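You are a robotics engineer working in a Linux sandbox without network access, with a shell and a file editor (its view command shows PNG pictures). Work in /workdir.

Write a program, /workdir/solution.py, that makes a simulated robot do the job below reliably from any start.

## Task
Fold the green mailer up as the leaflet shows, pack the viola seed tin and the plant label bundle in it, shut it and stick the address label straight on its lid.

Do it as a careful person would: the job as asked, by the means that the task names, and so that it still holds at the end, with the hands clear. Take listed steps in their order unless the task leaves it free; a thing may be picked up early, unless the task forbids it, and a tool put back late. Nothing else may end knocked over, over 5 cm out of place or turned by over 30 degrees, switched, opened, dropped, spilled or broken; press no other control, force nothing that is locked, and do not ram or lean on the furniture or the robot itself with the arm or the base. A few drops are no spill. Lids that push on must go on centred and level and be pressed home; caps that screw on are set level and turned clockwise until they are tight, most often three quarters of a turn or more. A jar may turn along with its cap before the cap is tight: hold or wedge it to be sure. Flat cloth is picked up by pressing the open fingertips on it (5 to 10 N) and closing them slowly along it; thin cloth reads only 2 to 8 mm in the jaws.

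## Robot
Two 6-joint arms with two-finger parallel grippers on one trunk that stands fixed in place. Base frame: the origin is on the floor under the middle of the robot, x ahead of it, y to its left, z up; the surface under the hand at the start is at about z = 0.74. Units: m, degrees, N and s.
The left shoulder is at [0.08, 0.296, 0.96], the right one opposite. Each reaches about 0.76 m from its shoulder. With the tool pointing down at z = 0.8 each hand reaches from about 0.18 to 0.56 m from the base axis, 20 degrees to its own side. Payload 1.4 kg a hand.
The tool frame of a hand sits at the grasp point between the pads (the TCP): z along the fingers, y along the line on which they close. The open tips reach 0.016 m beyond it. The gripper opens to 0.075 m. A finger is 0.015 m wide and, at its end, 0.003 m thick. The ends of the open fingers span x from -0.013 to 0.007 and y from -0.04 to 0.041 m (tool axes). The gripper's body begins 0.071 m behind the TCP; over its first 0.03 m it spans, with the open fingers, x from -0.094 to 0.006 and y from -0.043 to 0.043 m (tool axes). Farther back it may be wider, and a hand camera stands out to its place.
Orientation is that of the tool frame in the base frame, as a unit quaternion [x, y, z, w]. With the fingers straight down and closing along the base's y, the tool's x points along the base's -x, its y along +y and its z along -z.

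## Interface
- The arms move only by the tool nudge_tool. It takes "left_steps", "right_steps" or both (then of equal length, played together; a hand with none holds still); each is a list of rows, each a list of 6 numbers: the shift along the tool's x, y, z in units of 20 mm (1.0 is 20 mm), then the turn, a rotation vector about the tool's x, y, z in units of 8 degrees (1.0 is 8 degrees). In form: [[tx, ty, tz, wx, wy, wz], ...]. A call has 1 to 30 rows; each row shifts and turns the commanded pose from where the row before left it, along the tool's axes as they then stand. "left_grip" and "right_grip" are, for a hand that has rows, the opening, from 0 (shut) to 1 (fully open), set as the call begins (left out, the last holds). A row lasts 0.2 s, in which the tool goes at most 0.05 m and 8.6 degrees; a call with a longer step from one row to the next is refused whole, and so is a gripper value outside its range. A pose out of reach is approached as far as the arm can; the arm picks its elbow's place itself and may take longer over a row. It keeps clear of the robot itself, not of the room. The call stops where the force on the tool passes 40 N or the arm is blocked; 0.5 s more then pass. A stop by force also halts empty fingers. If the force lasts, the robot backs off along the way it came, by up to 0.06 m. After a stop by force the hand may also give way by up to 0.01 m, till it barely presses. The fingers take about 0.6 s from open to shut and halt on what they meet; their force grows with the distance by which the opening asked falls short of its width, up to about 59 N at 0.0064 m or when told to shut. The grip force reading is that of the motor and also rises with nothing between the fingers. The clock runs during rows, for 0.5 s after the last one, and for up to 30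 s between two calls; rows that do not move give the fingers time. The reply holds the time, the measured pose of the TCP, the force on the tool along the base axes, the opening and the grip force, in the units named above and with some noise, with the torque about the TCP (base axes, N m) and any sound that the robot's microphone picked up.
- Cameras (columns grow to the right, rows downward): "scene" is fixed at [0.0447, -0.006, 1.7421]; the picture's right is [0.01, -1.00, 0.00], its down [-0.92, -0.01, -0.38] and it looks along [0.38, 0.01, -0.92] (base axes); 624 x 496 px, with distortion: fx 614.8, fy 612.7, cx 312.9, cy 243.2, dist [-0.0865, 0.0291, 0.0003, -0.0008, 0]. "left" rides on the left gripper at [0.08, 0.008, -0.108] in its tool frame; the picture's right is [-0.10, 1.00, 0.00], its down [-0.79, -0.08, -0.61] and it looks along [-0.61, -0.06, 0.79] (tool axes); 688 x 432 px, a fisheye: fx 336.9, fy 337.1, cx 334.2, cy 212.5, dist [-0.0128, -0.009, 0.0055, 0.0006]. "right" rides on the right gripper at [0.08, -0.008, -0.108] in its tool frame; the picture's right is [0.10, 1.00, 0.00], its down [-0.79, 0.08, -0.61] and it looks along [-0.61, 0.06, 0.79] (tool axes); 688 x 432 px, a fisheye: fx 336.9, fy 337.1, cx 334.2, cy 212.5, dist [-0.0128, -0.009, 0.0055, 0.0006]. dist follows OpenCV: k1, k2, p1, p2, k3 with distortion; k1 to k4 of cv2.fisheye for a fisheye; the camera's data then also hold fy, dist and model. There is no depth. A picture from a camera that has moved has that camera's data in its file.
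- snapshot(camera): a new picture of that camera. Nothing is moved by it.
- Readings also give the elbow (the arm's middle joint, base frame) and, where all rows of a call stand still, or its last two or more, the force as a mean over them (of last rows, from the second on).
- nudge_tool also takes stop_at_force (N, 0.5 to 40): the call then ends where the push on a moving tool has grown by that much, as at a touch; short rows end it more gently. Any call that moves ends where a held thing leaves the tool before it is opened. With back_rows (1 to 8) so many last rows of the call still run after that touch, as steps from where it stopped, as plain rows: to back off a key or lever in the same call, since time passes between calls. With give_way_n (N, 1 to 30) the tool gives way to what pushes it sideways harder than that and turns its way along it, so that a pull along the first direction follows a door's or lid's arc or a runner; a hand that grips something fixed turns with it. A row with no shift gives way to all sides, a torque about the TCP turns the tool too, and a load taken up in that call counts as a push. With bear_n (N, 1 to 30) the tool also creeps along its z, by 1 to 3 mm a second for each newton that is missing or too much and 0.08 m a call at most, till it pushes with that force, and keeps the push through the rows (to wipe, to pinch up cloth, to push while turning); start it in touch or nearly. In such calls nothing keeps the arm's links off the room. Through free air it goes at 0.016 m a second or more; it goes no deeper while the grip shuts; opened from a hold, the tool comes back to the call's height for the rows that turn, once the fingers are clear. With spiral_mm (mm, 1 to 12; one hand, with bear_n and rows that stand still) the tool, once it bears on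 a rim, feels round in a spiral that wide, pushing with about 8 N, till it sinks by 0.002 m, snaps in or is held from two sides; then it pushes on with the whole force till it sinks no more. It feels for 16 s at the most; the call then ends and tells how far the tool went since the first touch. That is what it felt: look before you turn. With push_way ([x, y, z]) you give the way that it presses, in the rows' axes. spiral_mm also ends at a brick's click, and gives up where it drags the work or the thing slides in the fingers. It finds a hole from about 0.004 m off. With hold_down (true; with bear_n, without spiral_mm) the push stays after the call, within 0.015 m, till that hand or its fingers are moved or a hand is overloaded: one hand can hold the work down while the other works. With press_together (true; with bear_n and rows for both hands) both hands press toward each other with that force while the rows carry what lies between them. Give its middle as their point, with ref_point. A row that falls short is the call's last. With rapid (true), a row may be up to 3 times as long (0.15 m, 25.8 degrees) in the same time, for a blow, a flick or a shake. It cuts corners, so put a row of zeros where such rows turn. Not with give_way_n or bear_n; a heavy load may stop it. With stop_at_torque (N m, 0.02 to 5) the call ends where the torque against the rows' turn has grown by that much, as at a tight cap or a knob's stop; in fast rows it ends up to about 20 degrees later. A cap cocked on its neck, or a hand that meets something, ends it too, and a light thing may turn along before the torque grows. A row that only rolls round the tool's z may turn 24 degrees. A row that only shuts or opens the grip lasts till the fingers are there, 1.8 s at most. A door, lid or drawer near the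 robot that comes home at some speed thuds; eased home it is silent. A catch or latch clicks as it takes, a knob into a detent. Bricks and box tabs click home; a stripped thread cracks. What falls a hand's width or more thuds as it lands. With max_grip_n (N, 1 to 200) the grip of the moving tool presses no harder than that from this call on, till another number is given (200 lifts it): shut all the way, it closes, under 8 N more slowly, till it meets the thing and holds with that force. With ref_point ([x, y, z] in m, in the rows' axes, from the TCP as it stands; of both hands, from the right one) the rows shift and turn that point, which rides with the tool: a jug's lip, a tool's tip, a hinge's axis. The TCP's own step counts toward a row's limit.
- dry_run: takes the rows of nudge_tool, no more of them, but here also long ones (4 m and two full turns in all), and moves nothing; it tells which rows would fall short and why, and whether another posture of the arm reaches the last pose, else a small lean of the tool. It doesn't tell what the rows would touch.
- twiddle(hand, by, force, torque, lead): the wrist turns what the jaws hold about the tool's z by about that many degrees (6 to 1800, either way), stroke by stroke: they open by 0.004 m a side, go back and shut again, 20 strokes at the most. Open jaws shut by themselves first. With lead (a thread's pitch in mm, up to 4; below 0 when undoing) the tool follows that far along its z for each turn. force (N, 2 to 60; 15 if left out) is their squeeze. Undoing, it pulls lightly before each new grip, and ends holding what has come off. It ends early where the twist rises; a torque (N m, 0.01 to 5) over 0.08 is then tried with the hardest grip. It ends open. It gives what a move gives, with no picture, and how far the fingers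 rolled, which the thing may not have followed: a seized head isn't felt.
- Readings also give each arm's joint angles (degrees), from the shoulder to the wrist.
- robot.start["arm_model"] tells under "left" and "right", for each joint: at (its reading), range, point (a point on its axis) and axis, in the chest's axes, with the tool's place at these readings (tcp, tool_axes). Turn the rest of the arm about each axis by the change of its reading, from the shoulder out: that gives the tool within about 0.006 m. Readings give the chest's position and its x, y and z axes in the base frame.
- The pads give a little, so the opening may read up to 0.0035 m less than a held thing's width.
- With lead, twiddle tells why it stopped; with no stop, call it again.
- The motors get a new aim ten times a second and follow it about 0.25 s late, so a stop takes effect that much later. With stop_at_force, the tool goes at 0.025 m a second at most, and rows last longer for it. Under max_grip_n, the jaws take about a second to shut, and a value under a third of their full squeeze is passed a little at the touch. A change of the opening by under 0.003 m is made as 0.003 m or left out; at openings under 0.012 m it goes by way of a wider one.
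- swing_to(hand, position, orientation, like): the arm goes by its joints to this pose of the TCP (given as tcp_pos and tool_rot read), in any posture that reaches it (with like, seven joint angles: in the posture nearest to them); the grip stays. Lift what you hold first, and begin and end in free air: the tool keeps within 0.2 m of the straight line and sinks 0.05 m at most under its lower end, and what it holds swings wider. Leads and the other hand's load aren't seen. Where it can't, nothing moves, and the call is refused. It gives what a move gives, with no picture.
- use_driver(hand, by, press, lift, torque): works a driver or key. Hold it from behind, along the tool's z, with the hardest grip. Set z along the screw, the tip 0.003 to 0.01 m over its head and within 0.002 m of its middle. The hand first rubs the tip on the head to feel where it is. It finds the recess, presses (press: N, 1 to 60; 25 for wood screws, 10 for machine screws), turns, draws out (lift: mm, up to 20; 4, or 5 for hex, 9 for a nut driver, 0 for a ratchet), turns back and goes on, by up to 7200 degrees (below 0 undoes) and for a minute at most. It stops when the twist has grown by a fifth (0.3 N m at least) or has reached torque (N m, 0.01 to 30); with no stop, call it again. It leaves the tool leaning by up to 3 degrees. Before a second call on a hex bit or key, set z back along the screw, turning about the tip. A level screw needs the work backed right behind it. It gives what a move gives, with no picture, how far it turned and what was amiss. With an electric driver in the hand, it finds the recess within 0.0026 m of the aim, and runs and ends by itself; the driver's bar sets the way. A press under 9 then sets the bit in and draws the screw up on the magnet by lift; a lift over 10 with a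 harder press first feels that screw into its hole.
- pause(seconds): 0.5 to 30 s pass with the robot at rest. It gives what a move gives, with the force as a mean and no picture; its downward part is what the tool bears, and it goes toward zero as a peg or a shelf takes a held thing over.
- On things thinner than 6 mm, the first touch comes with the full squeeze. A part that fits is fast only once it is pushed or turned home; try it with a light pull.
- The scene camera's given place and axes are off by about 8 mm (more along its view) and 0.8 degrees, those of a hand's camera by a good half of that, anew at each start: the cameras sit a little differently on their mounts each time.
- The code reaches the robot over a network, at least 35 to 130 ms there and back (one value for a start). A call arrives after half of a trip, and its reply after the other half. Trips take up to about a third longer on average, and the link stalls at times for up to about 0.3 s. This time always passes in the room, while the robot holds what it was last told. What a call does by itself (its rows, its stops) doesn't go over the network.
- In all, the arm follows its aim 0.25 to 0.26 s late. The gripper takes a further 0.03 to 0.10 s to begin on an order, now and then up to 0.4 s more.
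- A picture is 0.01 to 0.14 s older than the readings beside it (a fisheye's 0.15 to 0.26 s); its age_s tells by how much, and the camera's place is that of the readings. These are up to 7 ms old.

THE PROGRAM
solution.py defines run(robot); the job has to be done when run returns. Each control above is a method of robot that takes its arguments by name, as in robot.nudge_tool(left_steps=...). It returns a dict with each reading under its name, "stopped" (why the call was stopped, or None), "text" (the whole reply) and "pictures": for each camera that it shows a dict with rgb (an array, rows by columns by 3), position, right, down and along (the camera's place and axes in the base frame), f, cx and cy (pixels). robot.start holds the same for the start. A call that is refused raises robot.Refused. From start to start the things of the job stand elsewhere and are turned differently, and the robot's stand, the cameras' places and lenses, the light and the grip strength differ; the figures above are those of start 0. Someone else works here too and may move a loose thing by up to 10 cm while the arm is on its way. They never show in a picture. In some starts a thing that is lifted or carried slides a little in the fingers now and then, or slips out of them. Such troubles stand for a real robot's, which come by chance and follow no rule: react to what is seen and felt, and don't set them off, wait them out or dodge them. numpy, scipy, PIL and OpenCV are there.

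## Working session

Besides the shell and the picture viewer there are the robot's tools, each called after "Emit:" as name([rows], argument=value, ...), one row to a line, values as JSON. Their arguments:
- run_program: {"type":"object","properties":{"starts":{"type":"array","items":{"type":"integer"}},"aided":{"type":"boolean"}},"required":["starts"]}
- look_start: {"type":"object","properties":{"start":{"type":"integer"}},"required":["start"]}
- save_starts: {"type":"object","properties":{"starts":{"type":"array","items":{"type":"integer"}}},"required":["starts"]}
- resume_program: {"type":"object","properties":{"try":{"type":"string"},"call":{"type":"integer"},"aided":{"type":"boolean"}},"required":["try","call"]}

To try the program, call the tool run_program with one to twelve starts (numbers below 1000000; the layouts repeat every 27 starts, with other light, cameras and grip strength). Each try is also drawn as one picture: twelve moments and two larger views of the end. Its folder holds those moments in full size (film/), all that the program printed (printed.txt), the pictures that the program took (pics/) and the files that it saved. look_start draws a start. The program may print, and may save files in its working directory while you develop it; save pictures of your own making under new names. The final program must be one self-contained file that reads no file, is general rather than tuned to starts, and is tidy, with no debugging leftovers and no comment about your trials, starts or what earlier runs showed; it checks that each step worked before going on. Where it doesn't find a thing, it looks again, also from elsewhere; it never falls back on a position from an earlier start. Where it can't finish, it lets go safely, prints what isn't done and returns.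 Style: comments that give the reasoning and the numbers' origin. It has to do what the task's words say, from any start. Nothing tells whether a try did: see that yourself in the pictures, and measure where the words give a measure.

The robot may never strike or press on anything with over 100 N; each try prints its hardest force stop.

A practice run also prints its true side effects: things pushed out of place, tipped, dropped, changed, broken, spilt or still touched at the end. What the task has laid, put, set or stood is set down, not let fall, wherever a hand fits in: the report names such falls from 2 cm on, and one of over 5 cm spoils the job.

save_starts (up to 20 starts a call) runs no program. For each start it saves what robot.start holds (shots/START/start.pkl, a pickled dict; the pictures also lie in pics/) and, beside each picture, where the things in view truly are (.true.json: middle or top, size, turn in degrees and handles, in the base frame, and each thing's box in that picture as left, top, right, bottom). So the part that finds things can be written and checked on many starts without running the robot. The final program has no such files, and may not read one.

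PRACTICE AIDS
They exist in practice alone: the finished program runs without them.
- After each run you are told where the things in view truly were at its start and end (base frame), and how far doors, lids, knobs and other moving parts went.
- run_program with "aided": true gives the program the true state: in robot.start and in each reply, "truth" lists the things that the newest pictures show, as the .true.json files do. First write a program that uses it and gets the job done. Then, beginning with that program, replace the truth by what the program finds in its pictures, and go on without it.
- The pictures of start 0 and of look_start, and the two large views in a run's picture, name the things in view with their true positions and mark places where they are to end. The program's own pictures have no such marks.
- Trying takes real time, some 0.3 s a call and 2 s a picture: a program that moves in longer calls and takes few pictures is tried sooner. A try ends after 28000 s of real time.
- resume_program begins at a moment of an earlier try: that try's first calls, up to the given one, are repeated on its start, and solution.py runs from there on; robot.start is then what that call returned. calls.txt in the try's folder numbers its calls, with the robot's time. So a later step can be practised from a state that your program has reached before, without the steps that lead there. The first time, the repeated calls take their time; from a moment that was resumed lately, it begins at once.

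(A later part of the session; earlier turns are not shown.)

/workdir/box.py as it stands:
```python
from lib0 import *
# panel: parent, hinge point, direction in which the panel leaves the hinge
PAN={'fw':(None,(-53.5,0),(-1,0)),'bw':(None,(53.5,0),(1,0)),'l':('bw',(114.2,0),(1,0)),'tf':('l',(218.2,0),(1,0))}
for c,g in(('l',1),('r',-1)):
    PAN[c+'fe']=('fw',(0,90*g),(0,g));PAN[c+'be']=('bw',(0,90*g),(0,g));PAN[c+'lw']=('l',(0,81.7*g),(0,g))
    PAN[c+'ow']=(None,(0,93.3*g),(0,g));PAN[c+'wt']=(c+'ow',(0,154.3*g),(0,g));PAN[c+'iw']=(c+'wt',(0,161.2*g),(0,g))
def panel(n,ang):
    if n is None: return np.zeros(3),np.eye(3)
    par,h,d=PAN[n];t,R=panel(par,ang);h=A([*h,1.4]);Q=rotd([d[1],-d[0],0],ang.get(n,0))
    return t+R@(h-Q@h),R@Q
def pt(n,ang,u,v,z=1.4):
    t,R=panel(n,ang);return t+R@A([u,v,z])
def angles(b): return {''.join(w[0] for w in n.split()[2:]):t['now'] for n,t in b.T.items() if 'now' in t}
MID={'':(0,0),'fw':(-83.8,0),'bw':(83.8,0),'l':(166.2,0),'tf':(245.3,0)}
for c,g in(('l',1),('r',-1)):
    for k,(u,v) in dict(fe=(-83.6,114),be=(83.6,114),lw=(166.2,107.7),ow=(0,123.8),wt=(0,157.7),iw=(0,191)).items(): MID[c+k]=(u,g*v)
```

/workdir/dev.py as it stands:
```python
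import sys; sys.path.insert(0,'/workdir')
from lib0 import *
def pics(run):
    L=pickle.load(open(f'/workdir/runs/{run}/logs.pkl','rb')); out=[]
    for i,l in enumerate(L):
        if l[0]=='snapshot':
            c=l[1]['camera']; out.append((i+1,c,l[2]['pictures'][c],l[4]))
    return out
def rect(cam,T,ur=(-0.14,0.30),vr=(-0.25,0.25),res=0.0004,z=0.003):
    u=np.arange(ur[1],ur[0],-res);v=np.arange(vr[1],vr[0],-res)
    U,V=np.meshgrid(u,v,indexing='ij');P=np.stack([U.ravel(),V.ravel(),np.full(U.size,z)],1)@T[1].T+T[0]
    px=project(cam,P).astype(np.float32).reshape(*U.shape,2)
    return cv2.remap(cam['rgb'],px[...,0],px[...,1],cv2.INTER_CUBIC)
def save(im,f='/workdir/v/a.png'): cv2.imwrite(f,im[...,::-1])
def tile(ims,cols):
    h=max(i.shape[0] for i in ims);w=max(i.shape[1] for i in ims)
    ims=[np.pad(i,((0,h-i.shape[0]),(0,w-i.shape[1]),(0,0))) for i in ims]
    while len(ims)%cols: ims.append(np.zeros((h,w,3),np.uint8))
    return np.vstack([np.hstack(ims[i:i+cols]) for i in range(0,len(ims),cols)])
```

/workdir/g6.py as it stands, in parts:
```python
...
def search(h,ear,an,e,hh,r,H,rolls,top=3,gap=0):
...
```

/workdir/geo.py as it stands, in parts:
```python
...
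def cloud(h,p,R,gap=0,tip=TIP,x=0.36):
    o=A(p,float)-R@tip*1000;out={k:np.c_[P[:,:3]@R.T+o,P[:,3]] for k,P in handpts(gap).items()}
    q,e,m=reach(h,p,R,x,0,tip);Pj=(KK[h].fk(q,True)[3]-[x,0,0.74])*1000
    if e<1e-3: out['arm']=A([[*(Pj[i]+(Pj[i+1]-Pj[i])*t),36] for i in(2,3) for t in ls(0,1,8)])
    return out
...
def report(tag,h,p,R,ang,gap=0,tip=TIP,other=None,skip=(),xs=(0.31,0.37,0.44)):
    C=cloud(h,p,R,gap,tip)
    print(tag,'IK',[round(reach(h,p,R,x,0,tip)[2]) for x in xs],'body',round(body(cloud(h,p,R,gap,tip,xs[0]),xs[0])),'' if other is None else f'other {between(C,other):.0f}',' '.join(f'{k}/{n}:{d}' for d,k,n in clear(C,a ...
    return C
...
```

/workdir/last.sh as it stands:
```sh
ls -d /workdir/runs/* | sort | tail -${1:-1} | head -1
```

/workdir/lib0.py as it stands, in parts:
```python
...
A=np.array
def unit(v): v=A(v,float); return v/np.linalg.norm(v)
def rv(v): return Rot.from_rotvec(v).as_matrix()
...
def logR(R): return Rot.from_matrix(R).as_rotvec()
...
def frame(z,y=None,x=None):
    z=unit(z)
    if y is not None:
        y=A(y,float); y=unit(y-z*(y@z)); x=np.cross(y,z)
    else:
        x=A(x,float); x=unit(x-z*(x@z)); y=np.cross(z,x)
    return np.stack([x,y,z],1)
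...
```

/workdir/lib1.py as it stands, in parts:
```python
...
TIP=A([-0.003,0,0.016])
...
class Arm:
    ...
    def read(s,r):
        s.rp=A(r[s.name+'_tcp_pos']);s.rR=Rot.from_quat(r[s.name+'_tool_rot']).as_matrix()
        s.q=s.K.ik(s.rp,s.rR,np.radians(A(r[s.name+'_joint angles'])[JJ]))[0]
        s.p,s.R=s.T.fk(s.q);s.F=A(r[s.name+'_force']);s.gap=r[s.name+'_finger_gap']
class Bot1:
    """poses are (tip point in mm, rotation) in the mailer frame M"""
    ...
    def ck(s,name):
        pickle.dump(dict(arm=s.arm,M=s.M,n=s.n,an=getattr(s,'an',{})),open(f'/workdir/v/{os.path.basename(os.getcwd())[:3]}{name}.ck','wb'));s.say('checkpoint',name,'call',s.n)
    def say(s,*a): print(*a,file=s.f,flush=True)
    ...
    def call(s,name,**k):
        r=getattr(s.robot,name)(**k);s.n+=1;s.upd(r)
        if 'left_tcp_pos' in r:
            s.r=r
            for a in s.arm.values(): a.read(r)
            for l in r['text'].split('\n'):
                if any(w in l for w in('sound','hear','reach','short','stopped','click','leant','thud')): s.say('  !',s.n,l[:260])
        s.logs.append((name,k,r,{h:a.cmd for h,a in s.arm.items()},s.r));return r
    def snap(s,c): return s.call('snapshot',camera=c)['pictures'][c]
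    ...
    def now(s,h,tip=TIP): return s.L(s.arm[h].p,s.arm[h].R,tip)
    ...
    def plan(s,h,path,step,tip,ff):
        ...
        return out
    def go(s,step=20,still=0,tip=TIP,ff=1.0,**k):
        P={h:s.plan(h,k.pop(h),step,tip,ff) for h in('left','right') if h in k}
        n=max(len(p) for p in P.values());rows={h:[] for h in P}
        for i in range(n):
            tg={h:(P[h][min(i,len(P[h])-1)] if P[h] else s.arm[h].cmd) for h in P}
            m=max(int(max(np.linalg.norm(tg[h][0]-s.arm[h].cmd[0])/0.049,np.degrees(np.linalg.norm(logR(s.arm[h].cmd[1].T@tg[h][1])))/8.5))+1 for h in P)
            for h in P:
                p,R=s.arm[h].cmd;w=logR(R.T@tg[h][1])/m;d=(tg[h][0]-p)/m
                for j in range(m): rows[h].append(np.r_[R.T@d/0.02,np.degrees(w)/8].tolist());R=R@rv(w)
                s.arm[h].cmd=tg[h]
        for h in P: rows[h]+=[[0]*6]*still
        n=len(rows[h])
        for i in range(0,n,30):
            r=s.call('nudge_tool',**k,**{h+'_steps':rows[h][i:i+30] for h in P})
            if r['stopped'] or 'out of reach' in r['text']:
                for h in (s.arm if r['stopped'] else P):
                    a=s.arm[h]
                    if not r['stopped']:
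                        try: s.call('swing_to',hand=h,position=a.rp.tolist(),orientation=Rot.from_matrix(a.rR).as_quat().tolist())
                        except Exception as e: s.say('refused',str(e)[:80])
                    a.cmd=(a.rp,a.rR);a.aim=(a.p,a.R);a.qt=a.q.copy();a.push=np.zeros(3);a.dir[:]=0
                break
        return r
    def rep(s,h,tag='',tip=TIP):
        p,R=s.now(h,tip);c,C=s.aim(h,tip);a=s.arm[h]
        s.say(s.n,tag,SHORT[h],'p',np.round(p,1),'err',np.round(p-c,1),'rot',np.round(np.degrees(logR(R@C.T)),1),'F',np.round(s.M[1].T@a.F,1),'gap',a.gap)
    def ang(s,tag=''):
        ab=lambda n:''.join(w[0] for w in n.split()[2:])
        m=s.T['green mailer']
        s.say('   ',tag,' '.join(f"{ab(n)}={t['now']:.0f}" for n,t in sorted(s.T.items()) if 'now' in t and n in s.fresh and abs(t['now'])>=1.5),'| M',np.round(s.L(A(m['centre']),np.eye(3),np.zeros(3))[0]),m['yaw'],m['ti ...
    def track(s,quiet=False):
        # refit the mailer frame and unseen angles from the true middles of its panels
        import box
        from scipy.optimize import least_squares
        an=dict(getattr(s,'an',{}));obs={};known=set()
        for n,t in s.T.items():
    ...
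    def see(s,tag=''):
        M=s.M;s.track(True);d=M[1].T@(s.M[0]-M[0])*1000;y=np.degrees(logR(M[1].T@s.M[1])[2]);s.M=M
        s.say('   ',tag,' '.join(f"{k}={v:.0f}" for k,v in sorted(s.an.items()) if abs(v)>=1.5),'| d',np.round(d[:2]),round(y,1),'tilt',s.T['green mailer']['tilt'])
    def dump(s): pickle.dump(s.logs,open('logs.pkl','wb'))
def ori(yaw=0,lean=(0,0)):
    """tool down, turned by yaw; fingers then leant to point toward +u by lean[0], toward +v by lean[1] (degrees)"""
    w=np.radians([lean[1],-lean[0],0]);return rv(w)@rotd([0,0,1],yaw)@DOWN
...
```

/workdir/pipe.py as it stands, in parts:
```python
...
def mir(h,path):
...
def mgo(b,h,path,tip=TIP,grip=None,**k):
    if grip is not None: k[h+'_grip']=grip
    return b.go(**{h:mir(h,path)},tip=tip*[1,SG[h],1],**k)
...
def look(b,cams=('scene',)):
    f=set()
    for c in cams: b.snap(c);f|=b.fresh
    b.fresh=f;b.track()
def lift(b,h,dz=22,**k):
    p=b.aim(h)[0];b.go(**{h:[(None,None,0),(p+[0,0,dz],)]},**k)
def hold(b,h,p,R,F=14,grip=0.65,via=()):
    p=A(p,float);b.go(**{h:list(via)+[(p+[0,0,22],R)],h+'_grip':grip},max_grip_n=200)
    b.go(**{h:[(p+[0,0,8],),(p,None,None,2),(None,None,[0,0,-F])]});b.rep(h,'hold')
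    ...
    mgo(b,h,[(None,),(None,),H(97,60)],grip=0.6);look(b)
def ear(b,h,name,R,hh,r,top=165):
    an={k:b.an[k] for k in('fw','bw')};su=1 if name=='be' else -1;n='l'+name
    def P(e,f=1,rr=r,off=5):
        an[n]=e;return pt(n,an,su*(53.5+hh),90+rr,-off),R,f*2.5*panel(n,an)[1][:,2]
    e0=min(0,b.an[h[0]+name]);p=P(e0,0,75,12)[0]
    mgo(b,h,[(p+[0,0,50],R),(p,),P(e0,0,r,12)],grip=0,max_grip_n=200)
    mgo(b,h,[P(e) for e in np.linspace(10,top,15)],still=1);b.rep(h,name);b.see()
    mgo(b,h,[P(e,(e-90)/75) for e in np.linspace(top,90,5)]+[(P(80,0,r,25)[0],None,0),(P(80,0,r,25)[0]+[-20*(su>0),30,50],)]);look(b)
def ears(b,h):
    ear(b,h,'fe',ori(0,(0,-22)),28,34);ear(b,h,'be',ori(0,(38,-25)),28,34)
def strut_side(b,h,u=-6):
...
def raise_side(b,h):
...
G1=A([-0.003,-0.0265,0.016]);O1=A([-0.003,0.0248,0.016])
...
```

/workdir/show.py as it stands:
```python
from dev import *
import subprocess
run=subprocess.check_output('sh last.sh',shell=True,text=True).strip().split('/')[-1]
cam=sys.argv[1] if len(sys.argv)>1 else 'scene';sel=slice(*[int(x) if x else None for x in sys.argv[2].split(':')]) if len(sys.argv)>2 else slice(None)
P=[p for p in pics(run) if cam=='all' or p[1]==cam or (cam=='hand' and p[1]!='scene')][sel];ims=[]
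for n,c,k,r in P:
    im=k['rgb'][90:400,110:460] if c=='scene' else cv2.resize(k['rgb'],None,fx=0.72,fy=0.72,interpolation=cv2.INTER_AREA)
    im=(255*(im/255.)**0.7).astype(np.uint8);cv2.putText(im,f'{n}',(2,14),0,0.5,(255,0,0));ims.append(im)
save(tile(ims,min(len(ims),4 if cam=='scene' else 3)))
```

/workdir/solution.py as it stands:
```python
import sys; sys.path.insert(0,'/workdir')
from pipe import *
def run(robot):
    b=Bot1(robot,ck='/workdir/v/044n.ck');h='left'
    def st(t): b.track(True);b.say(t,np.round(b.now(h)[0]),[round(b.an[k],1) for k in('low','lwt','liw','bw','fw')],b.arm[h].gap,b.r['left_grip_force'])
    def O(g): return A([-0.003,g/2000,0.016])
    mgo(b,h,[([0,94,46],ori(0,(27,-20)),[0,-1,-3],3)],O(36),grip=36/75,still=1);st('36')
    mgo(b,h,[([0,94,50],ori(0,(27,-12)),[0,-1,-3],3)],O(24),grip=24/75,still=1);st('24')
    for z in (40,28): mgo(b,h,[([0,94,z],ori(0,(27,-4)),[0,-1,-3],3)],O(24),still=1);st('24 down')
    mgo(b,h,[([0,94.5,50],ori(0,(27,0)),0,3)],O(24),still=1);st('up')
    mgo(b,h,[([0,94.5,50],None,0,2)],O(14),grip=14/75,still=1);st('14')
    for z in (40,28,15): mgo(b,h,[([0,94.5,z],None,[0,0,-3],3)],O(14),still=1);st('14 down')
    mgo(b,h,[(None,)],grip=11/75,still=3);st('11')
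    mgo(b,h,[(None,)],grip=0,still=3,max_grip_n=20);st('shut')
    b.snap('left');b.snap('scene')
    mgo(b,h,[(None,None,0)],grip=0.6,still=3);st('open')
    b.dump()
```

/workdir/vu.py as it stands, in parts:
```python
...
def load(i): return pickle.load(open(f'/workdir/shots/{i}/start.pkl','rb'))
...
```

```bash
cd /workdir; cat $(sh last.sh)/log.txt | sed 's/np.float64//g'
```

```text
36 [-0. 76. 49.] [89.4, 63.5, 50.9, 79.8, 87.4] 0.0343 1.9
  ! 128 stopped in row 3 (left hand): the held thing left the tool; the commanded pose is now the measured one
24 [ 1. 83. 48.] [88.5, 73.7, 63.4, 80.2, 87.3] 0.0224 2.2
24 down [ 0. 80. 43.] [89.8, 74.2, 72.1, 80.4, 87.3] 0.0224 1.5
24 down [-0. 81. 28.] [89.4, 72.6, 86.8, 80.7, 87.3] 0.0224 2.3
up [ 1. 82. 46.] [88.6, 71.7, 86.6, 80.7, 87.3] 0.0224 1.6
14 [ 1. 86. 49.] [89.4, 72.4, 100.7, 80.9, 87.3] 0.0129 2.3
14 down [ 1. 86. 31.] [89.6, 71.8, 101.5, 81.0, 87.3] 0.0133 4.8
14 down [ 2. 85. 27.] [90.2, 70.6, 102.7, 81.1, 87.3] 0.0133 4.6
14 down [ 2. 85. 22.] [90.2, 70.3, 103.3, 81.1, 87.3] 0.0133 5.9
  ! 136 stopped in row 4 (left hand): the held thing left the tool; the commanded pose is now the measured one
11 [ 2. 87. 15.] [89.9, 67.7, 110.9, 81.3, 87.3] 0.0105 0.9
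shut [ 2. 88. 15.] [90.0, 69.3, 110.8, 81.5, 86.5] 0.0088 21.1
open [ 3. 82. 15.] [88.3, 59.7, 94.6, 81.5, 86.5] 0.0449 0.3
```

```bash
cd /workdir; cat > g9.py <<'E'
from geo import *
xs=(0.36,0.39,0.42)
H=cloud('right',[10,-55,3],ori(0,(26,10)),50,x=0.39)
for bw in (65,92):
  an={'fw':90,'bw':bw,'lfe':88,'lbe':88,'low':43,'lwt':12,'liw':6}
  for yaw in (-90,0,90):
    for lu,lv in((-15,-45),(-25,-45),(-35,-40)):
      report(f'{bw} {yaw} {lu} {lv}','left',pt('l',an,130,70,-4),ori(yaw,(lu,lv)),an,0,TIP,H,xs=xs)
E
python g9.py
```

```text
65 -90 -15 -45 IK [32, 23, 12] body 233 other 108 finger/l:-1 finger/llw:-1 tip/l:-1 tip/llw:-1 body/llw:0 body/tf:1 finger/tf:4
65 -90 -25 -45 IK [8, -44, -49] body 218 other 111 body/tf:-1 finger/llw:-1 tip/l:-1 body/llw:0 tip/llw:0 finger/l:1 finger/tf:1
65 -90 -35 -40 IK [-78, -96, -111] body 337 other 110 body/tf:-1 finger/l:-1 finger/llw:-1 finger/tf:-1 tip/l:0 tip/llw:2 body/llw:3
65 0 -15 -45 IK [25, 13, -19] body 223 other 110 finger/llw:-1 tip/l:0 body/llw:1 tip/llw:1 finger/l:3
65 0 -25 -45 IK [-27, -34, -53] body 284 other 111 finger/llw:-1 tip/llw:-1 finger/l:0 tip/l:0 body/llw:2
65 0 -35 -40 IK [-99, -77, -91] body 312 other 112 tip/l:-1 tip/llw:0 finger/l:1 finger/llw:1
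65 90 -15 -45 IK [22, 23, 19] body 233 other 110 body/llw:-1 finger/llw:-1 tip/l:-1 tip/llw:-1 finger/l:1
65 90 -25 -45 IK [14, 4, -32] body 222 other 110 finger/llw:-1 tip/l:-1 body/llw:0 finger/l:0 tip/llw:0 cam/tf:7
65 90 -35 -40 IK [-60, -52, -81] body 331 other 110 tip/l:0 finger/l:1 finger/llw:1 tip/llw:2 body/llw:3
92 -90 -15 -45 IK [38, 31, 23] body 241 other 95 tip/l:0 finger/llw:1 tip/llw:1 body/tf:3 finger/l:3 body/llw:6
92 -90 -25 -45 IK [17, 8, -45] body 229 other 96 tip/l:0 tip/llw:1 finger/llw:4 finger/l:7
92 -90 -35 -40 IK [-50, -84, -100] body 302 other 95 tip/l:0 tip/llw:3 finger/llw:8
92 0 -15 -45 IK [33, 25, 14] body 225 other 97 tip/l:-1 tip/llw:-1 finger/llw:1 finger/l:3
92 0 -25 -45 IK [12, -9, -30] body 219 other 98 tip/l:-1 tip/llw:1 finger/llw:4 finger/l:7
92 0 -35 -40 IK [-58, -102, -77] body 278 other 98 tip/l:-1 tip/llw:2 finger/llw:8
92 90 -15 -45 IK [21, 22, 23] body 240 other 95 finger/llw:-1 finger/liw:0 tip/l:0 tip/llw:0 finger/l:3 body/liw:5 body/llw:5
92 90 -25 -45 IK [22, 14, 4] body 231 other 95 tip/l:0 tip/llw:1 finger/llw:2 body/llw:7 finger/l:7 finger/liw:8
92 90 -35 -40 IK [2, -50, -42] body 220 other 95 tip/l:0 tip/llw:2 finger/llw:5
```

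```bash
cd /workdir; cat >> pipe.py <<'E'
def wing_grasp(al,back=0,F=0,lid=0,du=-0.1):
    an={'bw':al,'l':lid};R=panel('l',an)[1];d=unit([du,0.8,0.6]);a=np.radians(al)
    an['llw']=np.degrees(np.arctan2(d@R[:,2],d[1]));R=panel('llw',an)[1]
    return pt('llw',an,170,102)+back*d,frame(-d,y=-R[:,2]),F*A([-np.sin(a),0,np.cos(a)])
def seat_back(b,h,to=99):
    W=lambda a,back=0,F=0:wing_grasp(a,back,F,4,0);a=b.an['bw']
    mgo(b,h,[(W(a,70)[0]+[0,0,10],W(a)[1])],grip=0.55);mgo(b,h,[W(a)],step=12)
    mgo(b,h,[(None,)],grip=0,max_grip_n=22,still=5)
    mgo(b,h,[W(to,0,1.5)],step=6,still=2);b.see('seat')
    mgo(b,h,[W(90)],step=6);mgo(b,h,[(None,),(None,),W(90,70)],grip=0.4);look(b)
def arc(b,h):
    def S(a,t,r=38,F=2.5,lean=-28):
        an={'low':a,'lwt':t/2,'liw':t/2}
        return pt('liw',an,0,161.2+r,-3),ori(0,(27,lean)),F*panel('liw',an)[1][:,2]
    p=S(44,17)[0]
    mgo(b,h,[(p+[0,45,50],ori(0,(27,-28))),(p+[0,30,-5],),(p+[0,5,-3],)],G1,grip=0.66,max_grip_n=200)
    mgo(b,h,[S(a,20) for a in (55,70,85,92)]+[S(92,t,F=3.5) for t in (35,50,65,80,95)],G1,still=1);b.see('arc')
E
cat > exp/e37.py <<'E'
import sys; sys.path.insert(0,'/workdir')
from pipe import *
def run(robot):
    b=Bot1(robot,ck='/workdir/v/044m.ck');h='left'
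    def st(t): b.track(True);b.say(t,np.round(b.now(h)[0]),[round(b.an[k],1) for k in('low','lwt','liw','bw','fw')],b.arm[h].gap,b.r['left_grip_force'])
    def O(g): return A([-0.003,g/2000,0.016])
    mgo(b,h,[([-10,230,150],)]);seat_back(b,h);mgo(b,h,[([-10,230,150],)]);arc(b,h);b.ck('n')
    mgo(b,h,[([0,94,46],ori(0,(27,-20)),[0,-1,-3],3)],O(36),grip=36/75,still=1);st('36')
    mgo(b,h,[([0,94,50],ori(0,(27,-12)),[0,-1,-3],3)],O(24),grip=24/75,still=1);st('24')
    for z in (40,28): mgo(b,h,[([0,94,z],ori(0,(27,-4)),[0,-1,-3],3)],O(24),still=1);st('24 down')
    mgo(b,h,[([0,94.5,40],ori(0,(27,0)),0,3)],O(24),still=1);st('up')
    mgo(b,h,[([0,94.5,40],None,0,2)],O(14),grip=14/75,still=1);st('14')
    for z in (28,15): mgo(b,h,[([0,94.5,z],None,[0,0,-3],3)],O(14),still=1);st('14 down')
    mgo(b,h,[(None,)],grip=0,still=4,max_grip_n=20);st('shut')
    b.snap('left');b.snap('scene')
    mgo(b,h,[(None,None,0)],grip=0.4,still=3);st('open')
    b.dump()
E
cp exp/e37.py solution.py
```

```text
(no output)
```

Emit:
resume_program(try="044_start18", call=121, aided=true)

```text
start 18: the program ran to its end; ended at 318 s after 23 calls; force stops 0; side effects: none; picture: runs/047_start18/film.png
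truly, at the start (base frame, m): green mailer middle [0.361, 0.026, 0.741], turned -80.0 degrees; viola seed tin middle [0.336, 0.333, 0.748], turned -84.0 degrees; green mailer inside top [0.365, 0.027, 0.743], turned -80.0 degrees; plant label bundle middle [0.573, 0.271, 0.748], turned 88.0 degrees; address label middle [0.583, -0.3, 0.815], turned -84.0 degrees; green mailer left inner wall middle [0.327, 0.214, 0.741], turned to 0.0 degrees (shut 90.0, open 0.0); green mailer left wall top middle [0.333, 0.182, 0.741], turned to 0.0 degrees (shut 90.0, open 0.0); green mailer left outer wall middle [0.339, 0.148, 0.741], turned to -0.0 degrees (shut 90.0, open 0.0); green mailer left front ear middle [0.259, 0.123, 0.741], turned to -0.0 degrees (shut 90.0, open 0.0); green mailer left back ear middle [0.422, 0.152, 0.741], turned to 0.0 degrees (shut 90.0, open 0.0); green mailer right front ear middle [0.3, -0.1, 0.741], turned to -0.0 degrees (shut 90.0, open 0.0); green mailer front wall middle [0.278, 0.011, 0.741], turned to 0.0 degrees (shut 90.0, open 0.0); green mailer right outer wall middle [0.383, -0.096, 0.741], turned to -0.0 degrees (shut 90.0, open 0.0); green mailer right wall top middle [0.389, -0.129, 0.741], turned to 0.0 degrees (shut 90.0, open 0.0); green mailer right inner wall middle [0.395, -0.162, 0.741], turned to 0.0 degrees (shut 90.0, open 0.0); green mailer left lid wing middle [0.506, 0.158, 0.741], turned to 0.0 degrees (shut 90.0, open 0.0)
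truly, at the end (base frame, m): green mailer middle [0.387, 0.012, 0.741], turned -82.0 degrees; viola seed tin middle [0.336, 0.333, 0.748], turned -84.0 degrees; green mailer inside top [0.391, 0.012, 0.743], turned -82.0 degrees; plant label bundle middle [0.573, 0.271, 0.748], turned 88.0 degrees; address label middle [0.583, -0.3, 0.815], turned -84.0 degrees; green mailer left outer wall middle [0.375, 0.104, 0.772], turned to 89.8 degrees (shut 90.0, open 0.0); green mailer left inner wall middle [0.376, 0.097, 0.775], turned to 109.2 degrees (shut 90.0, open 0.0); green mailer left front ear middle [0.344, 0.097, 0.772], turned to 89.5 degrees (shut 90.0, open 0.0); green mailer left wall top middle [0.375, 0.101, 0.804], turned to 69.5 degrees (shut 90.0, open 0.0); green mailer left back ear middle [0.409, 0.106, 0.774], turned to 89.5 degrees (shut 90.0, open 0.0); green mailer right outer wall middle [0.403, -0.111, 0.742], turned to 0.2 degrees (shut 90.0, open 0.0); green mailer back wall middle [0.444, 0.019, 0.772], turned to 82.0 degrees (shut 90.0, open 0.0); green mailer right back ear middle [0.464, -0.092, 0.77], turned to -11.3 degrees (shut 90.0, open 0.0); green mailer front wall middle [0.333, 0.005, 0.772], turned to 87.0 degrees (shut 90.0, open 0.0); green mailer right front ear middle [0.342, -0.108, 0.77], turned to -13.1 degrees (shut 90.0, open 0.0); green mailer right wall top middle [0.408, -0.145, 0.742], turned to 0.3 degrees (shut 90.0, open 0.0)
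truly, parts that move: green mailer left inner wall turns from 90 (shut) to 0 (open) degrees: 0 at the start, 0 to 109.2 on the way, 109.2 at the end; green mailer left wall top turns from 90 (shut) to 0 (open) degrees: 0 at the start, 0 to 80.1 on the way, 69.5 at the end; green mailer left outer wall turns from 90 (shut) to 0 (open) degrees: -0 at the start, -0 to 90.2 on the way, 89.8 at the end; green mailer left front ear turns from 90 (shut) to 0 (open) degrees: -0 at the start, -0 to 89.7 on the way, 89.5 at the end; green mailer left back ear turns from 90 (shut) to 0 (open) degrees: 0 at the start, 0 to 92.9 on the way, 89.5 at the end; green mailer right front ear turns from 90 (shut) to 0 (open) degrees: -0 at the start, -13.2 to -0 on the way, -13.1 at the end; green mailer front wall turns from 90 (shut) to 0 (open) degrees: 0 at the start, 0 to 87.5 on the way, 87 at the end; green mailer right outer wall turns from 90 (shut) to 0 (open) degrees: -0 at the start, -0 to 3.3 on the way, 0.2 at the end
```

```bash
cd /workdir; cat $(sh last.sh)/log.txt | sed 's/np.float64//g'
```

```text
    seat bw=80 fw=87 l=19 lbe=78 lfe=90 liw=6 llw=-12 low=40 lwt=12 rbe=-11 rfe=-13 rlw=-2 | d [-8.  3.] 5.6 tilt 0
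   track [392.3  12.8   7.3] res 3.9 bw=82 fw=87 l=6 lbe~78 lfe~90 liw=6 llw=-5 low~39 lwt~12 rbe=-11 rfe=-13
    arc bw=80 fw=87 l=7 lbe=90 lfe=90 liw=40 llw=-5 low=90 lwt=58 rbe=-11 rfe=-13 | d [ 0. -0.] 0.0 tilt 0
checkpoint n call 132
36 [-0. 75. 50.] [89.9, 61.6, 50.1, 80.5, 87.4] 0.0357 0.0
  ! 134 stopped in row 4 (left hand): the held thing left the tool; the commanded pose is now the measured one
24 [ 0. 81. 49.] [89.4, 67.1, 67.6, 80.8, 87.3] 0.0231 2.0
24 down [-0. 80. 42.] [90.2, 75.5, 70.3, 81.4, 87.3] 0.0231 1.9
24 down [-1. 81. 27.] [88.7, 80.1, 78.4, 81.9, 87.3] 0.0231 1.3
up [ 0. 81. 36.] [88.7, 79.6, 78.8, 81.9, 87.3] 0.0231 1.6
  ! 138 stopped in row 3 (left hand): the held thing left the tool; the commanded pose is now the measured one
14 [ 1. 87. 39.] [89.2, 74.2, 97.5, 82.0, 87.3] 0.0139 4.1
14 down [ 1. 86. 28.] [89.5, 73.6, 98.2, 81.9, 87.3] 0.0139 5.3
14 down [ 1. 85. 23.] [89.4, 73.4, 98.7, 81.9, 87.3] 0.0143 7.4
shut [ 1. 88. 21.] [89.9, 72.2, 108.0, 82.0, 87.0] 0.0088 31.7
open [-1. 90. 13.] [89.8, 69.5, 109.2, 82.0, 87.0] 0.0296 0.0
```

```bash
cd /workdir; python - <<'E'
import pickle
L=pickle.load(open('runs/047_start18/logs.pkl','rb'))
for l in L[-5:]:
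    r=l[2];print(l[0],[k for k in r if not k.startswith(('left','right'))]);print('   ',[x[:150] for x in r['text'].split('\n') if not x.startswith(('left','right','chest'))])
E
python show.py all -2:
```

```text
nudge_tool ['stopped', 'text', 'clock', 'chest position', 'chest axes', 'truth', 'pictures']
    ['clock: 314.9']
nudge_tool ['stopped', 'text', 'clock', 'chest position', 'chest axes', 'truth', 'pictures']
    ['clock: 316.6']
snapshot ['stopped', 'text', 'taken', 'truth', 'pictures']
    ['taken']
snapshot ['stopped', 'text', 'taken', 'truth', 'pictures']
    ['taken']
nudge_tool ['stopped', 'text', 'clock', 'chest position', 'chest axes', 'truth', 'pictures']
    ['clock: 318.2']
```

View /workdir/v/a.png

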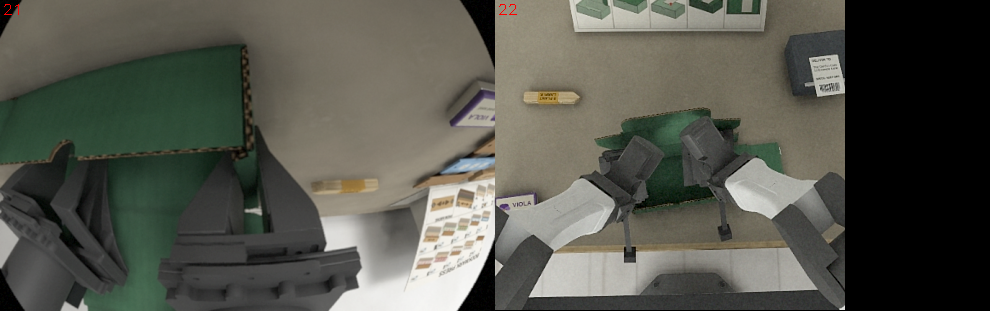

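```bash
cd /workdir; python - <<'E'
import pickle
L=pickle.load(open('runs/047_start18/logs.pkl','rb'))
for l in L:
    r=l[2];t=[x[:150] for x in r['text'].split('\n') if not x.startswith(('left_','right_','chest','clock','taken'))]
    if t: print(t)
for t in L[-1][2]['truth']:
    if 'inner' in t['name'] or t['name']=='green mailer': print(t)
E
cat > exp/e38.py <<'E'
import sys; sys.path.insert(0,'/workdir')
from pipe import *
def run(robot):
    b=Bot1(robot,ck='/workdir/v/047n.ck');h='left';b.n=144
    for a in b.arm.values(): a.read(robot.start);a.aim=(a.p,a.R);a.qt=a.q.copy();a.push=np.zeros(3)
    b.arm['left'].cmd=pickle.load(open('/workdir/runs/047_start18/logs.pkl','rb'))[-1][3]['left'];b.arm['right'].cmd=pickle.load(open('/workdir/runs/047_start18/logs.pkl','rb'))[-1][3]['right']
    def st(t): b.track(True);b.say(t,np.round(b.now(h)[0]),[round(b.an[k],1) for k in('low','lwt','liw','bw','fw')],b.arm[h].gap,b.r['left_grip_force'])
    st('start');b.ck('q')
    mgo(b,h,[([-10,88,90],)]);st('out');b.call('pause',seconds=20);st('pause')
    mgo(b,h,[([-10,88,100],),([20,60,110],ori(0,(25,-20)))]);b.snap('left');b.snap('right');st('end');b.dump()
E
cp exp/e38.py solution.py
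```

```text
["left joints allow a turn about the tool's z of: [130.0, -110.0]"]
["left joints allow a turn about the tool's z of: [40.0, -200.0]"]
["left joints allow a turn about the tool's z of: [50.0, -190.0]"]
["left joints allow a turn about the tool's z of: [50.0, -190.0]"]
["left joints allow a turn about the tool's z of: [30.0, -210.0]"]
["left joints allow a turn about the tool's z of: [40.0, -200.0]"]
["left joints allow a turn about the tool's z of: [20.0, -210.0]"]
["left joints allow a turn about the tool's z of: [0.0, -240.0]"]
["left joints allow a turn about the tool's z of: [140.0, -100.0]"]
["left joints allow a turn about the tool's z of: [160.0, -80.0]"]
["left joints allow a turn about the tool's z of: [160.0, -80.0]"]
["left joints allow a turn about the tool's z of: [160.0, -80.0]", 'stopped in row 4 (left hand): the held thing left the tool; the commanded pose is now the measured one']
["left joints allow a turn about the tool's z of: [170.0, -70.0]"]
["left joints allow a turn about the tool's z of: [170.0, -70.0]"]
["left joints allow a turn about the tool's z of: [30.0, -70.0]"]
["left joints allow a turn about the tool's z of: [170.0, -70.0]", 'stopped in row 3 (left hand): the held thing left the tool; the commanded pose is now the measured one']
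["left joints allow a turn about the tool's z of: [170.0, -70.0]"]
["left joints allow a turn about the tool's z of: [170.0, -70.0]"]
["left joints allow a turn about the tool's z of: [170.0, -70.0]"]
["left joints allow a turn about the tool's z of: [170.0, -70.0]"]
{'name': 'green mailer', 'centre': [0.387, 0.012, 0.741], 'size': [0.186, 0.107, 0.003], 'yaw': -82.0, 'tilt': 0, 'foot_top_z': [0.74, 0.743]}
{'name': 'green mailer left inner wall', 'centre': [0.376, 0.097, 0.775], 'handles': [[0.376, 0.097, 0.753]], 'moves': 'turns', 'axis': [0.99, 0.13, 0.0], 'pivot': [0.376, 0.098, 0.805], 'now': 109.2, 'shut_open': [90.0, 0.0]}
```

Emit:
resume_program(try="047_start18", call=144, aided=true)

```text
start 18: the program ran to its end; ended at 342 s after 5 calls; force stops 0; side effects: sp box flap is still touched; picture: runs/048_start18/film.png
truly, at the start (base frame, m): green mailer middle [0.361, 0.026, 0.741], turned -80.0 degrees; viola seed tin middle [0.336, 0.333, 0.748], turned -84.0 degrees; green mailer inside top [0.365, 0.027, 0.743], turned -80.0 degrees; plant label bundle middle [0.573, 0.271, 0.748], turned 88.0 degrees; address label middle [0.583, -0.3, 0.815], turned -84.0 degrees; green mailer left inner wall middle [0.327, 0.214, 0.741], turned to 0.0 degrees (shut 90.0, open 0.0); green mailer left wall top middle [0.333, 0.182, 0.741], turned to 0.0 degrees (shut 90.0, open 0.0); green mailer left outer wall middle [0.339, 0.148, 0.741], turned to -0.0 degrees (shut 90.0, open 0.0); green mailer left front ear middle [0.259, 0.123, 0.741], turned to -0.0 degrees (shut 90.0, open 0.0); green mailer left back ear middle [0.422, 0.152, 0.741], turned to 0.0 degrees (shut 90.0, open 0.0); green mailer right front ear middle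 [0.3, -0.1, 0.741], turned to -0.0 degrees (shut 90.0, open 0.0); green mailer front wall middle [0.278, 0.011, 0.741], turned to 0.0 degrees (shut 90.0, open 0.0); green mailer right outer wall middle [0.383, -0.096, 0.741], turned to -0.0 degrees (shut 90.0, open 0.0); green mailer right wall top middle [0.389, -0.129, 0.741], turned to 0.0 degrees (shut 90.0, open 0.0); green mailer right inner wall middle [0.395, -0.162, 0.741], turned to 0.0 degrees (shut 90.0, open 0.0); green mailer left lid wing middle [0.506, 0.158, 0.741], turned to 0.0 degrees (shut 90.0, open 0.0)
truly, at the end (base frame, m): green mailer middle [0.387, 0.012, 0.741], turned -82.0 degrees; viola seed tin middle [0.336, 0.333, 0.748], turned -84.0 degrees; green mailer inside top [0.391, 0.012, 0.743], turned -82.0 degrees; plant label bundle middle [0.573, 0.271, 0.748], turned 88.0 degrees; address label middle [0.583, -0.3, 0.815], turned -84.0 degrees; green mailer left inner wall middle [0.374, 0.114, 0.809], turned to 60.6 degrees (shut 90.0, open 0.0); green mailer left lid wing middle [0.44, 0.124, 0.854], turned to -4.6 degrees (shut 90.0, open 0.0); green mailer right outer wall middle [0.403, -0.111, 0.742], turned to 0.2 degrees (shut 90.0, open 0.0); green mailer back wall middle [0.445, 0.019, 0.772], turned to 81.5 degrees (shut 90.0, open 0.0); green mailer right back ear middle [0.464, -0.092, 0.77], turned to -11.3 degrees (shut 90.0, open 0.0); green mailer front wall middle [0.333, 0.005, 0.772], turned to 87.0 degrees (shut 90.0, open 0.0); green mailer right front ear middle [0.342, -0.108, 0.77], turned to -13.1 degrees (shut 90.0, open 0.0); green mailer lid middle [0.452, 0.02, 0.854], turned to 5.7 degrees (shut 90.0, open 0.0); green mailer left wall top middle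 [0.37, 0.141, 0.793], turned to 42.8 degrees (shut 90.0, open 0.0); green mailer right wall top middle [0.408, -0.145, 0.742], turned to 0.3 degrees (shut 90.0, open 0.0); green mailer left front ear middle [0.344, 0.097, 0.772], turned to 89.0 degrees (shut 90.0, open 0.0)
truly, parts that move: green mailer left inner wall turns from 90 (shut) to 0 (open) degrees: 0 at the start, 0 to 109.2 on the way, 60.6 at the end; green mailer left wall top turns from 90 (shut) to 0 (open) degrees: 0 at the start, 0 to 80.1 on the way, 42.8 at the end; green mailer left outer wall turns from 90 (shut) to 0 (open) degrees: -0 at the start, -0 to 90.2 on the way, 85.1 at the end; green mailer left front ear turns from 90 (shut) to 0 (open) degrees: -0 at the start, -0 to 89.7 on the way, 89 at the end; green mailer left back ear turns from 90 (shut) to 0 (open) degrees: 0 at the start, 0 to 92.9 on the way, 81.7 at the end; green mailer right front ear turns from 90 (shut) to 0 (open) degrees: -0 at the start, -13.1 to -0 on the way, -13.1 at the end; green mailer front wall turns from 90 (shut) to 0 (open) degrees: 0 at the start, 0 to 87.4 on the way, 87 at the end; green mailer right outer wall turns from 90 (shut) to 0 (open) degrees: -0 at the start, -0 to 3.3 on the way, 0.2 at the end
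```

```bash
cd /workdir; cat $(sh last.sh)/log.txt | sed 's/np.float64//g'; python - <<'E'
from dev import *
import subprocess
run=subprocess.check_output('sh last.sh',shell=True,text=True).strip().split('/')[-1]
P=[p for p in pics(run) if p[1]!='scene'][-2:]
save(tile([(255*(p[2]['rgb']/255.)**0.6).astype(np.uint8) for p in P],2))
E
```

```text
start [-1. 90. 13.] [89.8, 69.5, 109.2, 82.0, 87.0] 0.0296 0.0
checkpoint q call 144
out [-10.  88.  90.] [89.8, 69.5, 109.2, 82.0, 87.0] 0.0296 0.1
pause [-9. 87. 92.] [89.8, 69.5, 109.2, 82.0, 87.0] 0.0296 0.1
end [ 20.  61. 109.] [(55.7), 42.8, 62.1, 81.5, 87.0] 0.0296 0.0
```

View /workdir/v/a.png

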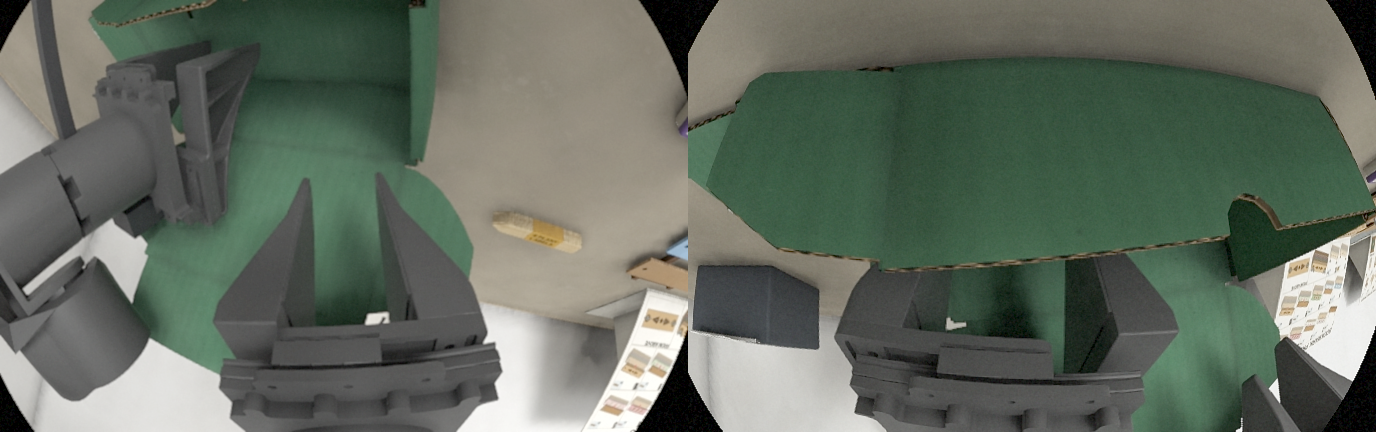

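```bash
cd /workdir
python - <<'E'
s=open('lib1.py').read()
a=s.index("    def go(s,");b=s.index("    def rep(s,")
s=s[:a]+'''    def go(s,step=20,still=0,tip=TIP,ff=1.0,**k):
        P={h:s.plan(h,k.pop(h),step,tip,ff) for h in('left','right') if h in k}
        n=max(len(p) for p in P.values())
        T=[{h:(P[h][min(i,len(P[h])-1)] if P[h] else s.arm[h].cmd) for h in P} for i in range(n)];T+=[T[-1]]*still
        import re
        for attempt in range(12):
            rows={h:[] for h in T[0]};idx=[];cmds=[];cur={h:s.arm[h].cmd for h in rows}
            for i,tg in enumerate(T):
                m=max(int(max(np.linalg.norm(tg[h][0]-cur[h][0])/0.049,np.degrees(np.linalg.norm(logR(cur[h][1].T@tg[h][1])))/8.5))+1 for h in rows)
                if len(idx)+m>30: break
                for h in rows:
                    p,R=cur[h];w=logR(R.T@tg[h][1])/m;d=(tg[h][0]-p)/m
                    for j in range(m): rows[h].append(np.r_[R.T@d/0.02,np.degrees(w)/8].tolist());R=R@rv(w)
                    cur[h]=tg[h]
                idx+=[i]*m
            r=s.call('nudge_tool',**k,**{h+'_steps':rows[h] for h in rows})
            if r['stopped'] and 'left the tool' in r['text']:
                row=int(re.search(r'row (\\d+)',r['text'][r['text'].index('stopped'):]).group(1));T=T[idx[min(row,len(idx))-1]:]
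                for h,a in s.arm.items():
                    if h not in T[0]: T=[dict(t,**{h:a.cmd}) for t in T]
                    a.cmd=(a.rp,a.rR)
                T=[T[0]]+T;k={x:v for x,v in k.items() if not x.endswith('_grip')};continue
            for h in rows: s.arm[h].cmd=cur[h]
            if r['stopped'] or 'out of reach' in r['text']:
                for h in (s.arm if r['stopped'] else rows):
                    a=s.arm[h]
                    if not r['stopped']:
                        try: s.call('swing_to',hand=h,position=a.rp.tolist(),orientation=Rot.from_matrix(a.rR).as_quat().tolist())
                        except Exception as e: s.say('refused',str(e)[:80])
                    a.cmd=(a.rp,a.rR);a.aim=(a.p,a.R);a.qt=a.q.copy();a.push=np.zeros(3);a.dir[:]=0
                break
            T=T[idx[-1]+1:]
            if not T: break
        return r
'''+s[b:]
open('lib1.py','w').write(s)
s=open('pipe.py').read()
s=s.replace("""still=1);b.rep(h,name);b.see()""","""still=1);b.rep(h,name);b.see();b.call('pause',seconds=15)""")
s=s.replace("""def ear(b,h,name,R,hh,r,top=165):""","""def ear(b,h,name,R,hh,r,top=165,F=2.5):""").replace("R,f*2.5*panel(n,an)","R,f*F*panel(n,an)")
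s=s.replace("ear(b,h,'fe',ori(0,(0,-22)),28,34);ear(b,h,'be',ori(0,(38,-25)),28,34)","ear(b,h,'fe',ori(0,(0,-22)),25,34,152,2);ear(b,h,'be',ori(0,(38,-25)),25,34,168)")
s+='''
def seat_front(b,h):
    R=ori(0,(15,-20))
    P=lambda a,F=0:(pt('fw',{'fw':a},-53.5-45,62,-5),R,[F,0,0])
    p=P(b.an['fw']-25)[0]
    mgo(b,h,[(p+[0,30,60],R),(p,),P(80,1),P(95,2)],grip=0,still=1);b.see('seat')
    mgo(b,h,[(p+[10,0,0],None,0),(p+[0,40,60],),([-20,200,110],ori(0,(10,-35)))])
def O(g): return A([-0.003,g/2000,0.016])
def fork(b,h):
    c=h[0]
    def st(t): b.track(True);b.say(t,np.round(b.now(h)[0]),[round(float(b.an[k]),1) for k in(c+'ow',c+'wt',c+'iw','bw','fw')],b.arm[h].gap,b.r[h+'_grip_force'])
    mgo(b,h,[([0,94,48],ori(0,(27,-20)),[0,-1,-3],3)],O(36),grip=36/75,still=1);st('36')
    mgo(b,h,[([0,94,50],ori(0,(27,-12)),[0,-1,-3],3)],O(24),grip=24/75,still=1);st('24')
    for z in (40,25): mgo(b,h,[([0,94,z],ori(0,(27,-4)),[0,-1,-3],3)],O(24),still=1);st('24 down')
    mgo(b,h,[([0,90,25],ori(0,(27,0)),0,3)],grip=0,max_grip_n=7,still=8);st('shut')
    mgo(b,h,[([0,90,12],None,[0,0,-10],4)],still=1);st('down')
    mgo(b,h,[([0,90,20],None,0,3)],grip=0.35,max_grip_n=200,still=2);st('open')
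    mgo(b,h,[([-15,90,90],)]);st('out')
'''
open('pipe.py','w').write(s)
E
cat > exp/e39.py <<'E'
import sys; sys.path.insert(0,'/workdir')
from pipe import *
def swap(b,h):
    "h becomes the holder"
    o=OTH[h];lift(b,o);mgo(b,o,[([-10,70,95],),([-30,190,100],ori(0,(10,-22)))])
    p,R=mir(h,[([10,55,3],ori(0,(26,-10)))])[0];hold(b,h,p,R,via=mir(h,[([-30,150,100],ori(0,(26,-10))),([-10,60,90],)]));look(b)
def run(robot):
    b=Bot1(robot,ck='/workdir/v/040j.ck')
    b.go(left=[([-70,190,90],)]);b.go(left=[(None,ori(0,(0,-22)))])
    lift(b,'right');hold(b,'right',[10,-55,3],ori(0,(26,10)));look(b)
    ears(b,'left');swap(b,'left');ears(b,'right');b.ck('k');h='right'
    seat_front(b,h);look(b);seat_back(b,h);mgo(b,h,[([-10,230,150],)]);b.ck('l')
    if not strut_side(b,h): return
    raise_side(b,h);b.ck('m')
    if b.an['row']<30: return
    arc(b,h);b.ck('n');fork(b,h);b.ck('p')
    b.dump()
E
cp exp/e39.py solution.py
```

```text
(no output)
```

Emit:
resume_program(try="040_start18", call=88, aided=true)

```text
start 18: the program ran to its end; ended at 335 s after 34 calls; force stops 1, the hardest at 40 N; side effects: sp box is still touched; picture: runs/049_start18/film.png
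truly, at the start (base frame, m): green mailer middle [0.361, 0.026, 0.741], turned -80.0 degrees; viola seed tin middle [0.336, 0.333, 0.748], turned -84.0 degrees; green mailer inside top [0.365, 0.027, 0.743], turned -80.0 degrees; plant label bundle middle [0.573, 0.271, 0.748], turned 88.0 degrees; address label middle [0.583, -0.3, 0.815], turned -84.0 degrees; green mailer left inner wall middle [0.327, 0.214, 0.741], turned to 0.0 degrees (shut 90.0, open 0.0); green mailer left wall top middle [0.333, 0.182, 0.741], turned to 0.0 degrees (shut 90.0, open 0.0); green mailer left outer wall middle [0.339, 0.148, 0.741], turned to -0.0 degrees (shut 90.0, open 0.0); green mailer left front ear middle [0.259, 0.123, 0.741], turned to -0.0 degrees (shut 90.0, open 0.0); green mailer left back ear middle [0.422, 0.152, 0.741], turned to 0.0 degrees (shut 90.0, open 0.0); green mailer right front ear middle [0.3, -0.1, 0.741], turned to -0.0 degrees (shut 90.0, open 0.0); green mailer front wall middle [0.278, 0.011, 0.741], turned to 0.0 degrees (shut 90.0, open 0.0); green mailer right outer wall middle [0.383, -0.096, 0.741], turned to -0.0 degrees (shut 90.0, open 0.0); green mailer right wall top middle [0.389, -0.129, 0.741], turned to 0.0 degrees (shut 90.0, open 0.0); green mailer right inner wall middle [0.395, -0.162, 0.741], turned to 0.0 degrees (shut 90.0, open 0.0); green mailer left lid wing middle [0.506, 0.158, 0.741], turned to 0.0 degrees (shut 90.0, open 0.0)
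truly, at the end (base frame, m): green mailer middle [0.421, 0.055, 0.741], turned -72.0 degrees; viola seed tin middle [0.336, 0.333, 0.748], turned -84.0 degrees; green mailer inside top [0.425, 0.057, 0.743], turned -72.0 degrees; plant label bundle middle [0.573, 0.271, 0.748], turned 88.0 degrees; address label middle [0.583, -0.3, 0.815], turned -84.0 degrees; green mailer front wall middle [0.369, 0.039, 0.772], turned to 87.6 degrees (shut 90.0, open 0.0); green mailer back wall middle [0.48, 0.074, 0.771], turned to 73.3 degrees (shut 90.0, open 0.0); green mailer left front ear middle [0.365, 0.13, 0.772], turned to 93.6 degrees (shut 90.0, open 0.0); green mailer left back ear middle [0.432, 0.152, 0.776], turned to 91.7 degrees (shut 90.0, open 0.0); green mailer left outer wall middle [0.384, 0.174, 0.742], turned to 0.1 degrees (shut 90.0, open 0.0); green mailer right front ear middle [0.416, -0.059, 0.771], turned to 42.1 degrees (shut 90.0, open 0.0); green mailer right inner wall middle [0.479, -0.127, 0.742], turned to 0.0 degrees (shut 90.0, open 0.0); green mailer right back ear middle [0.493, -0.029, 0.775], turned to 58.5 degrees (shut 90.0, open 0.0); green mailer lid middle [0.5, 0.08, 0.851], turned to 4.1 degrees (shut 90.0, open 0.0); green mailer right wall top middle [0.469, -0.095, 0.742], turned to 0.4 degrees (shut 90.0, open 0.0); green mailer right outer wall middle [0.458, -0.063, 0.742], turned to 0.0 degrees (shut 90.0, open 0.0)
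truly, parts that move: green mailer left inner wall turns from 90 (shut) to 0 (open) degrees: 0 at the start, 0 to 0.2 on the way, 0.1 at the end; green mailer left wall top turns from 90 (shut) to 0 (open) degrees: 0 at the start, -0.1 to 0.4 on the way, -0.1 at the end; green mailer left outer wall turns from 90 (shut) to 0 (open) degrees: -0 at the start, -1.8 to 0.7 on the way, 0.1 at the end; green mailer left front ear turns from 90 (shut) to 0 (open) degrees: -0 at the start, -33.1 to 156.5 on the way, 93.6 at the end; green mailer left back ear turns from 90 (shut) to 0 (open) degrees: 0 at the start, -25 to 153.6 on the way, 91.7 at the end; green mailer right front ear turns from 90 (shut) to 0 (open) degrees: -0 at the start, -27.8 to 93.2 on the way, 42.1 at the end; green mailer front wall turns from 90 (shut) to 0 (open) degrees: 0 at the start, 0 to 146.3 on the way, 87.6 at the end; green mailer right outer wall turns from 90 (shut) to 0 (open) degrees: -0 at the start, -0 to 1.2 on the way, 0 at the end
```

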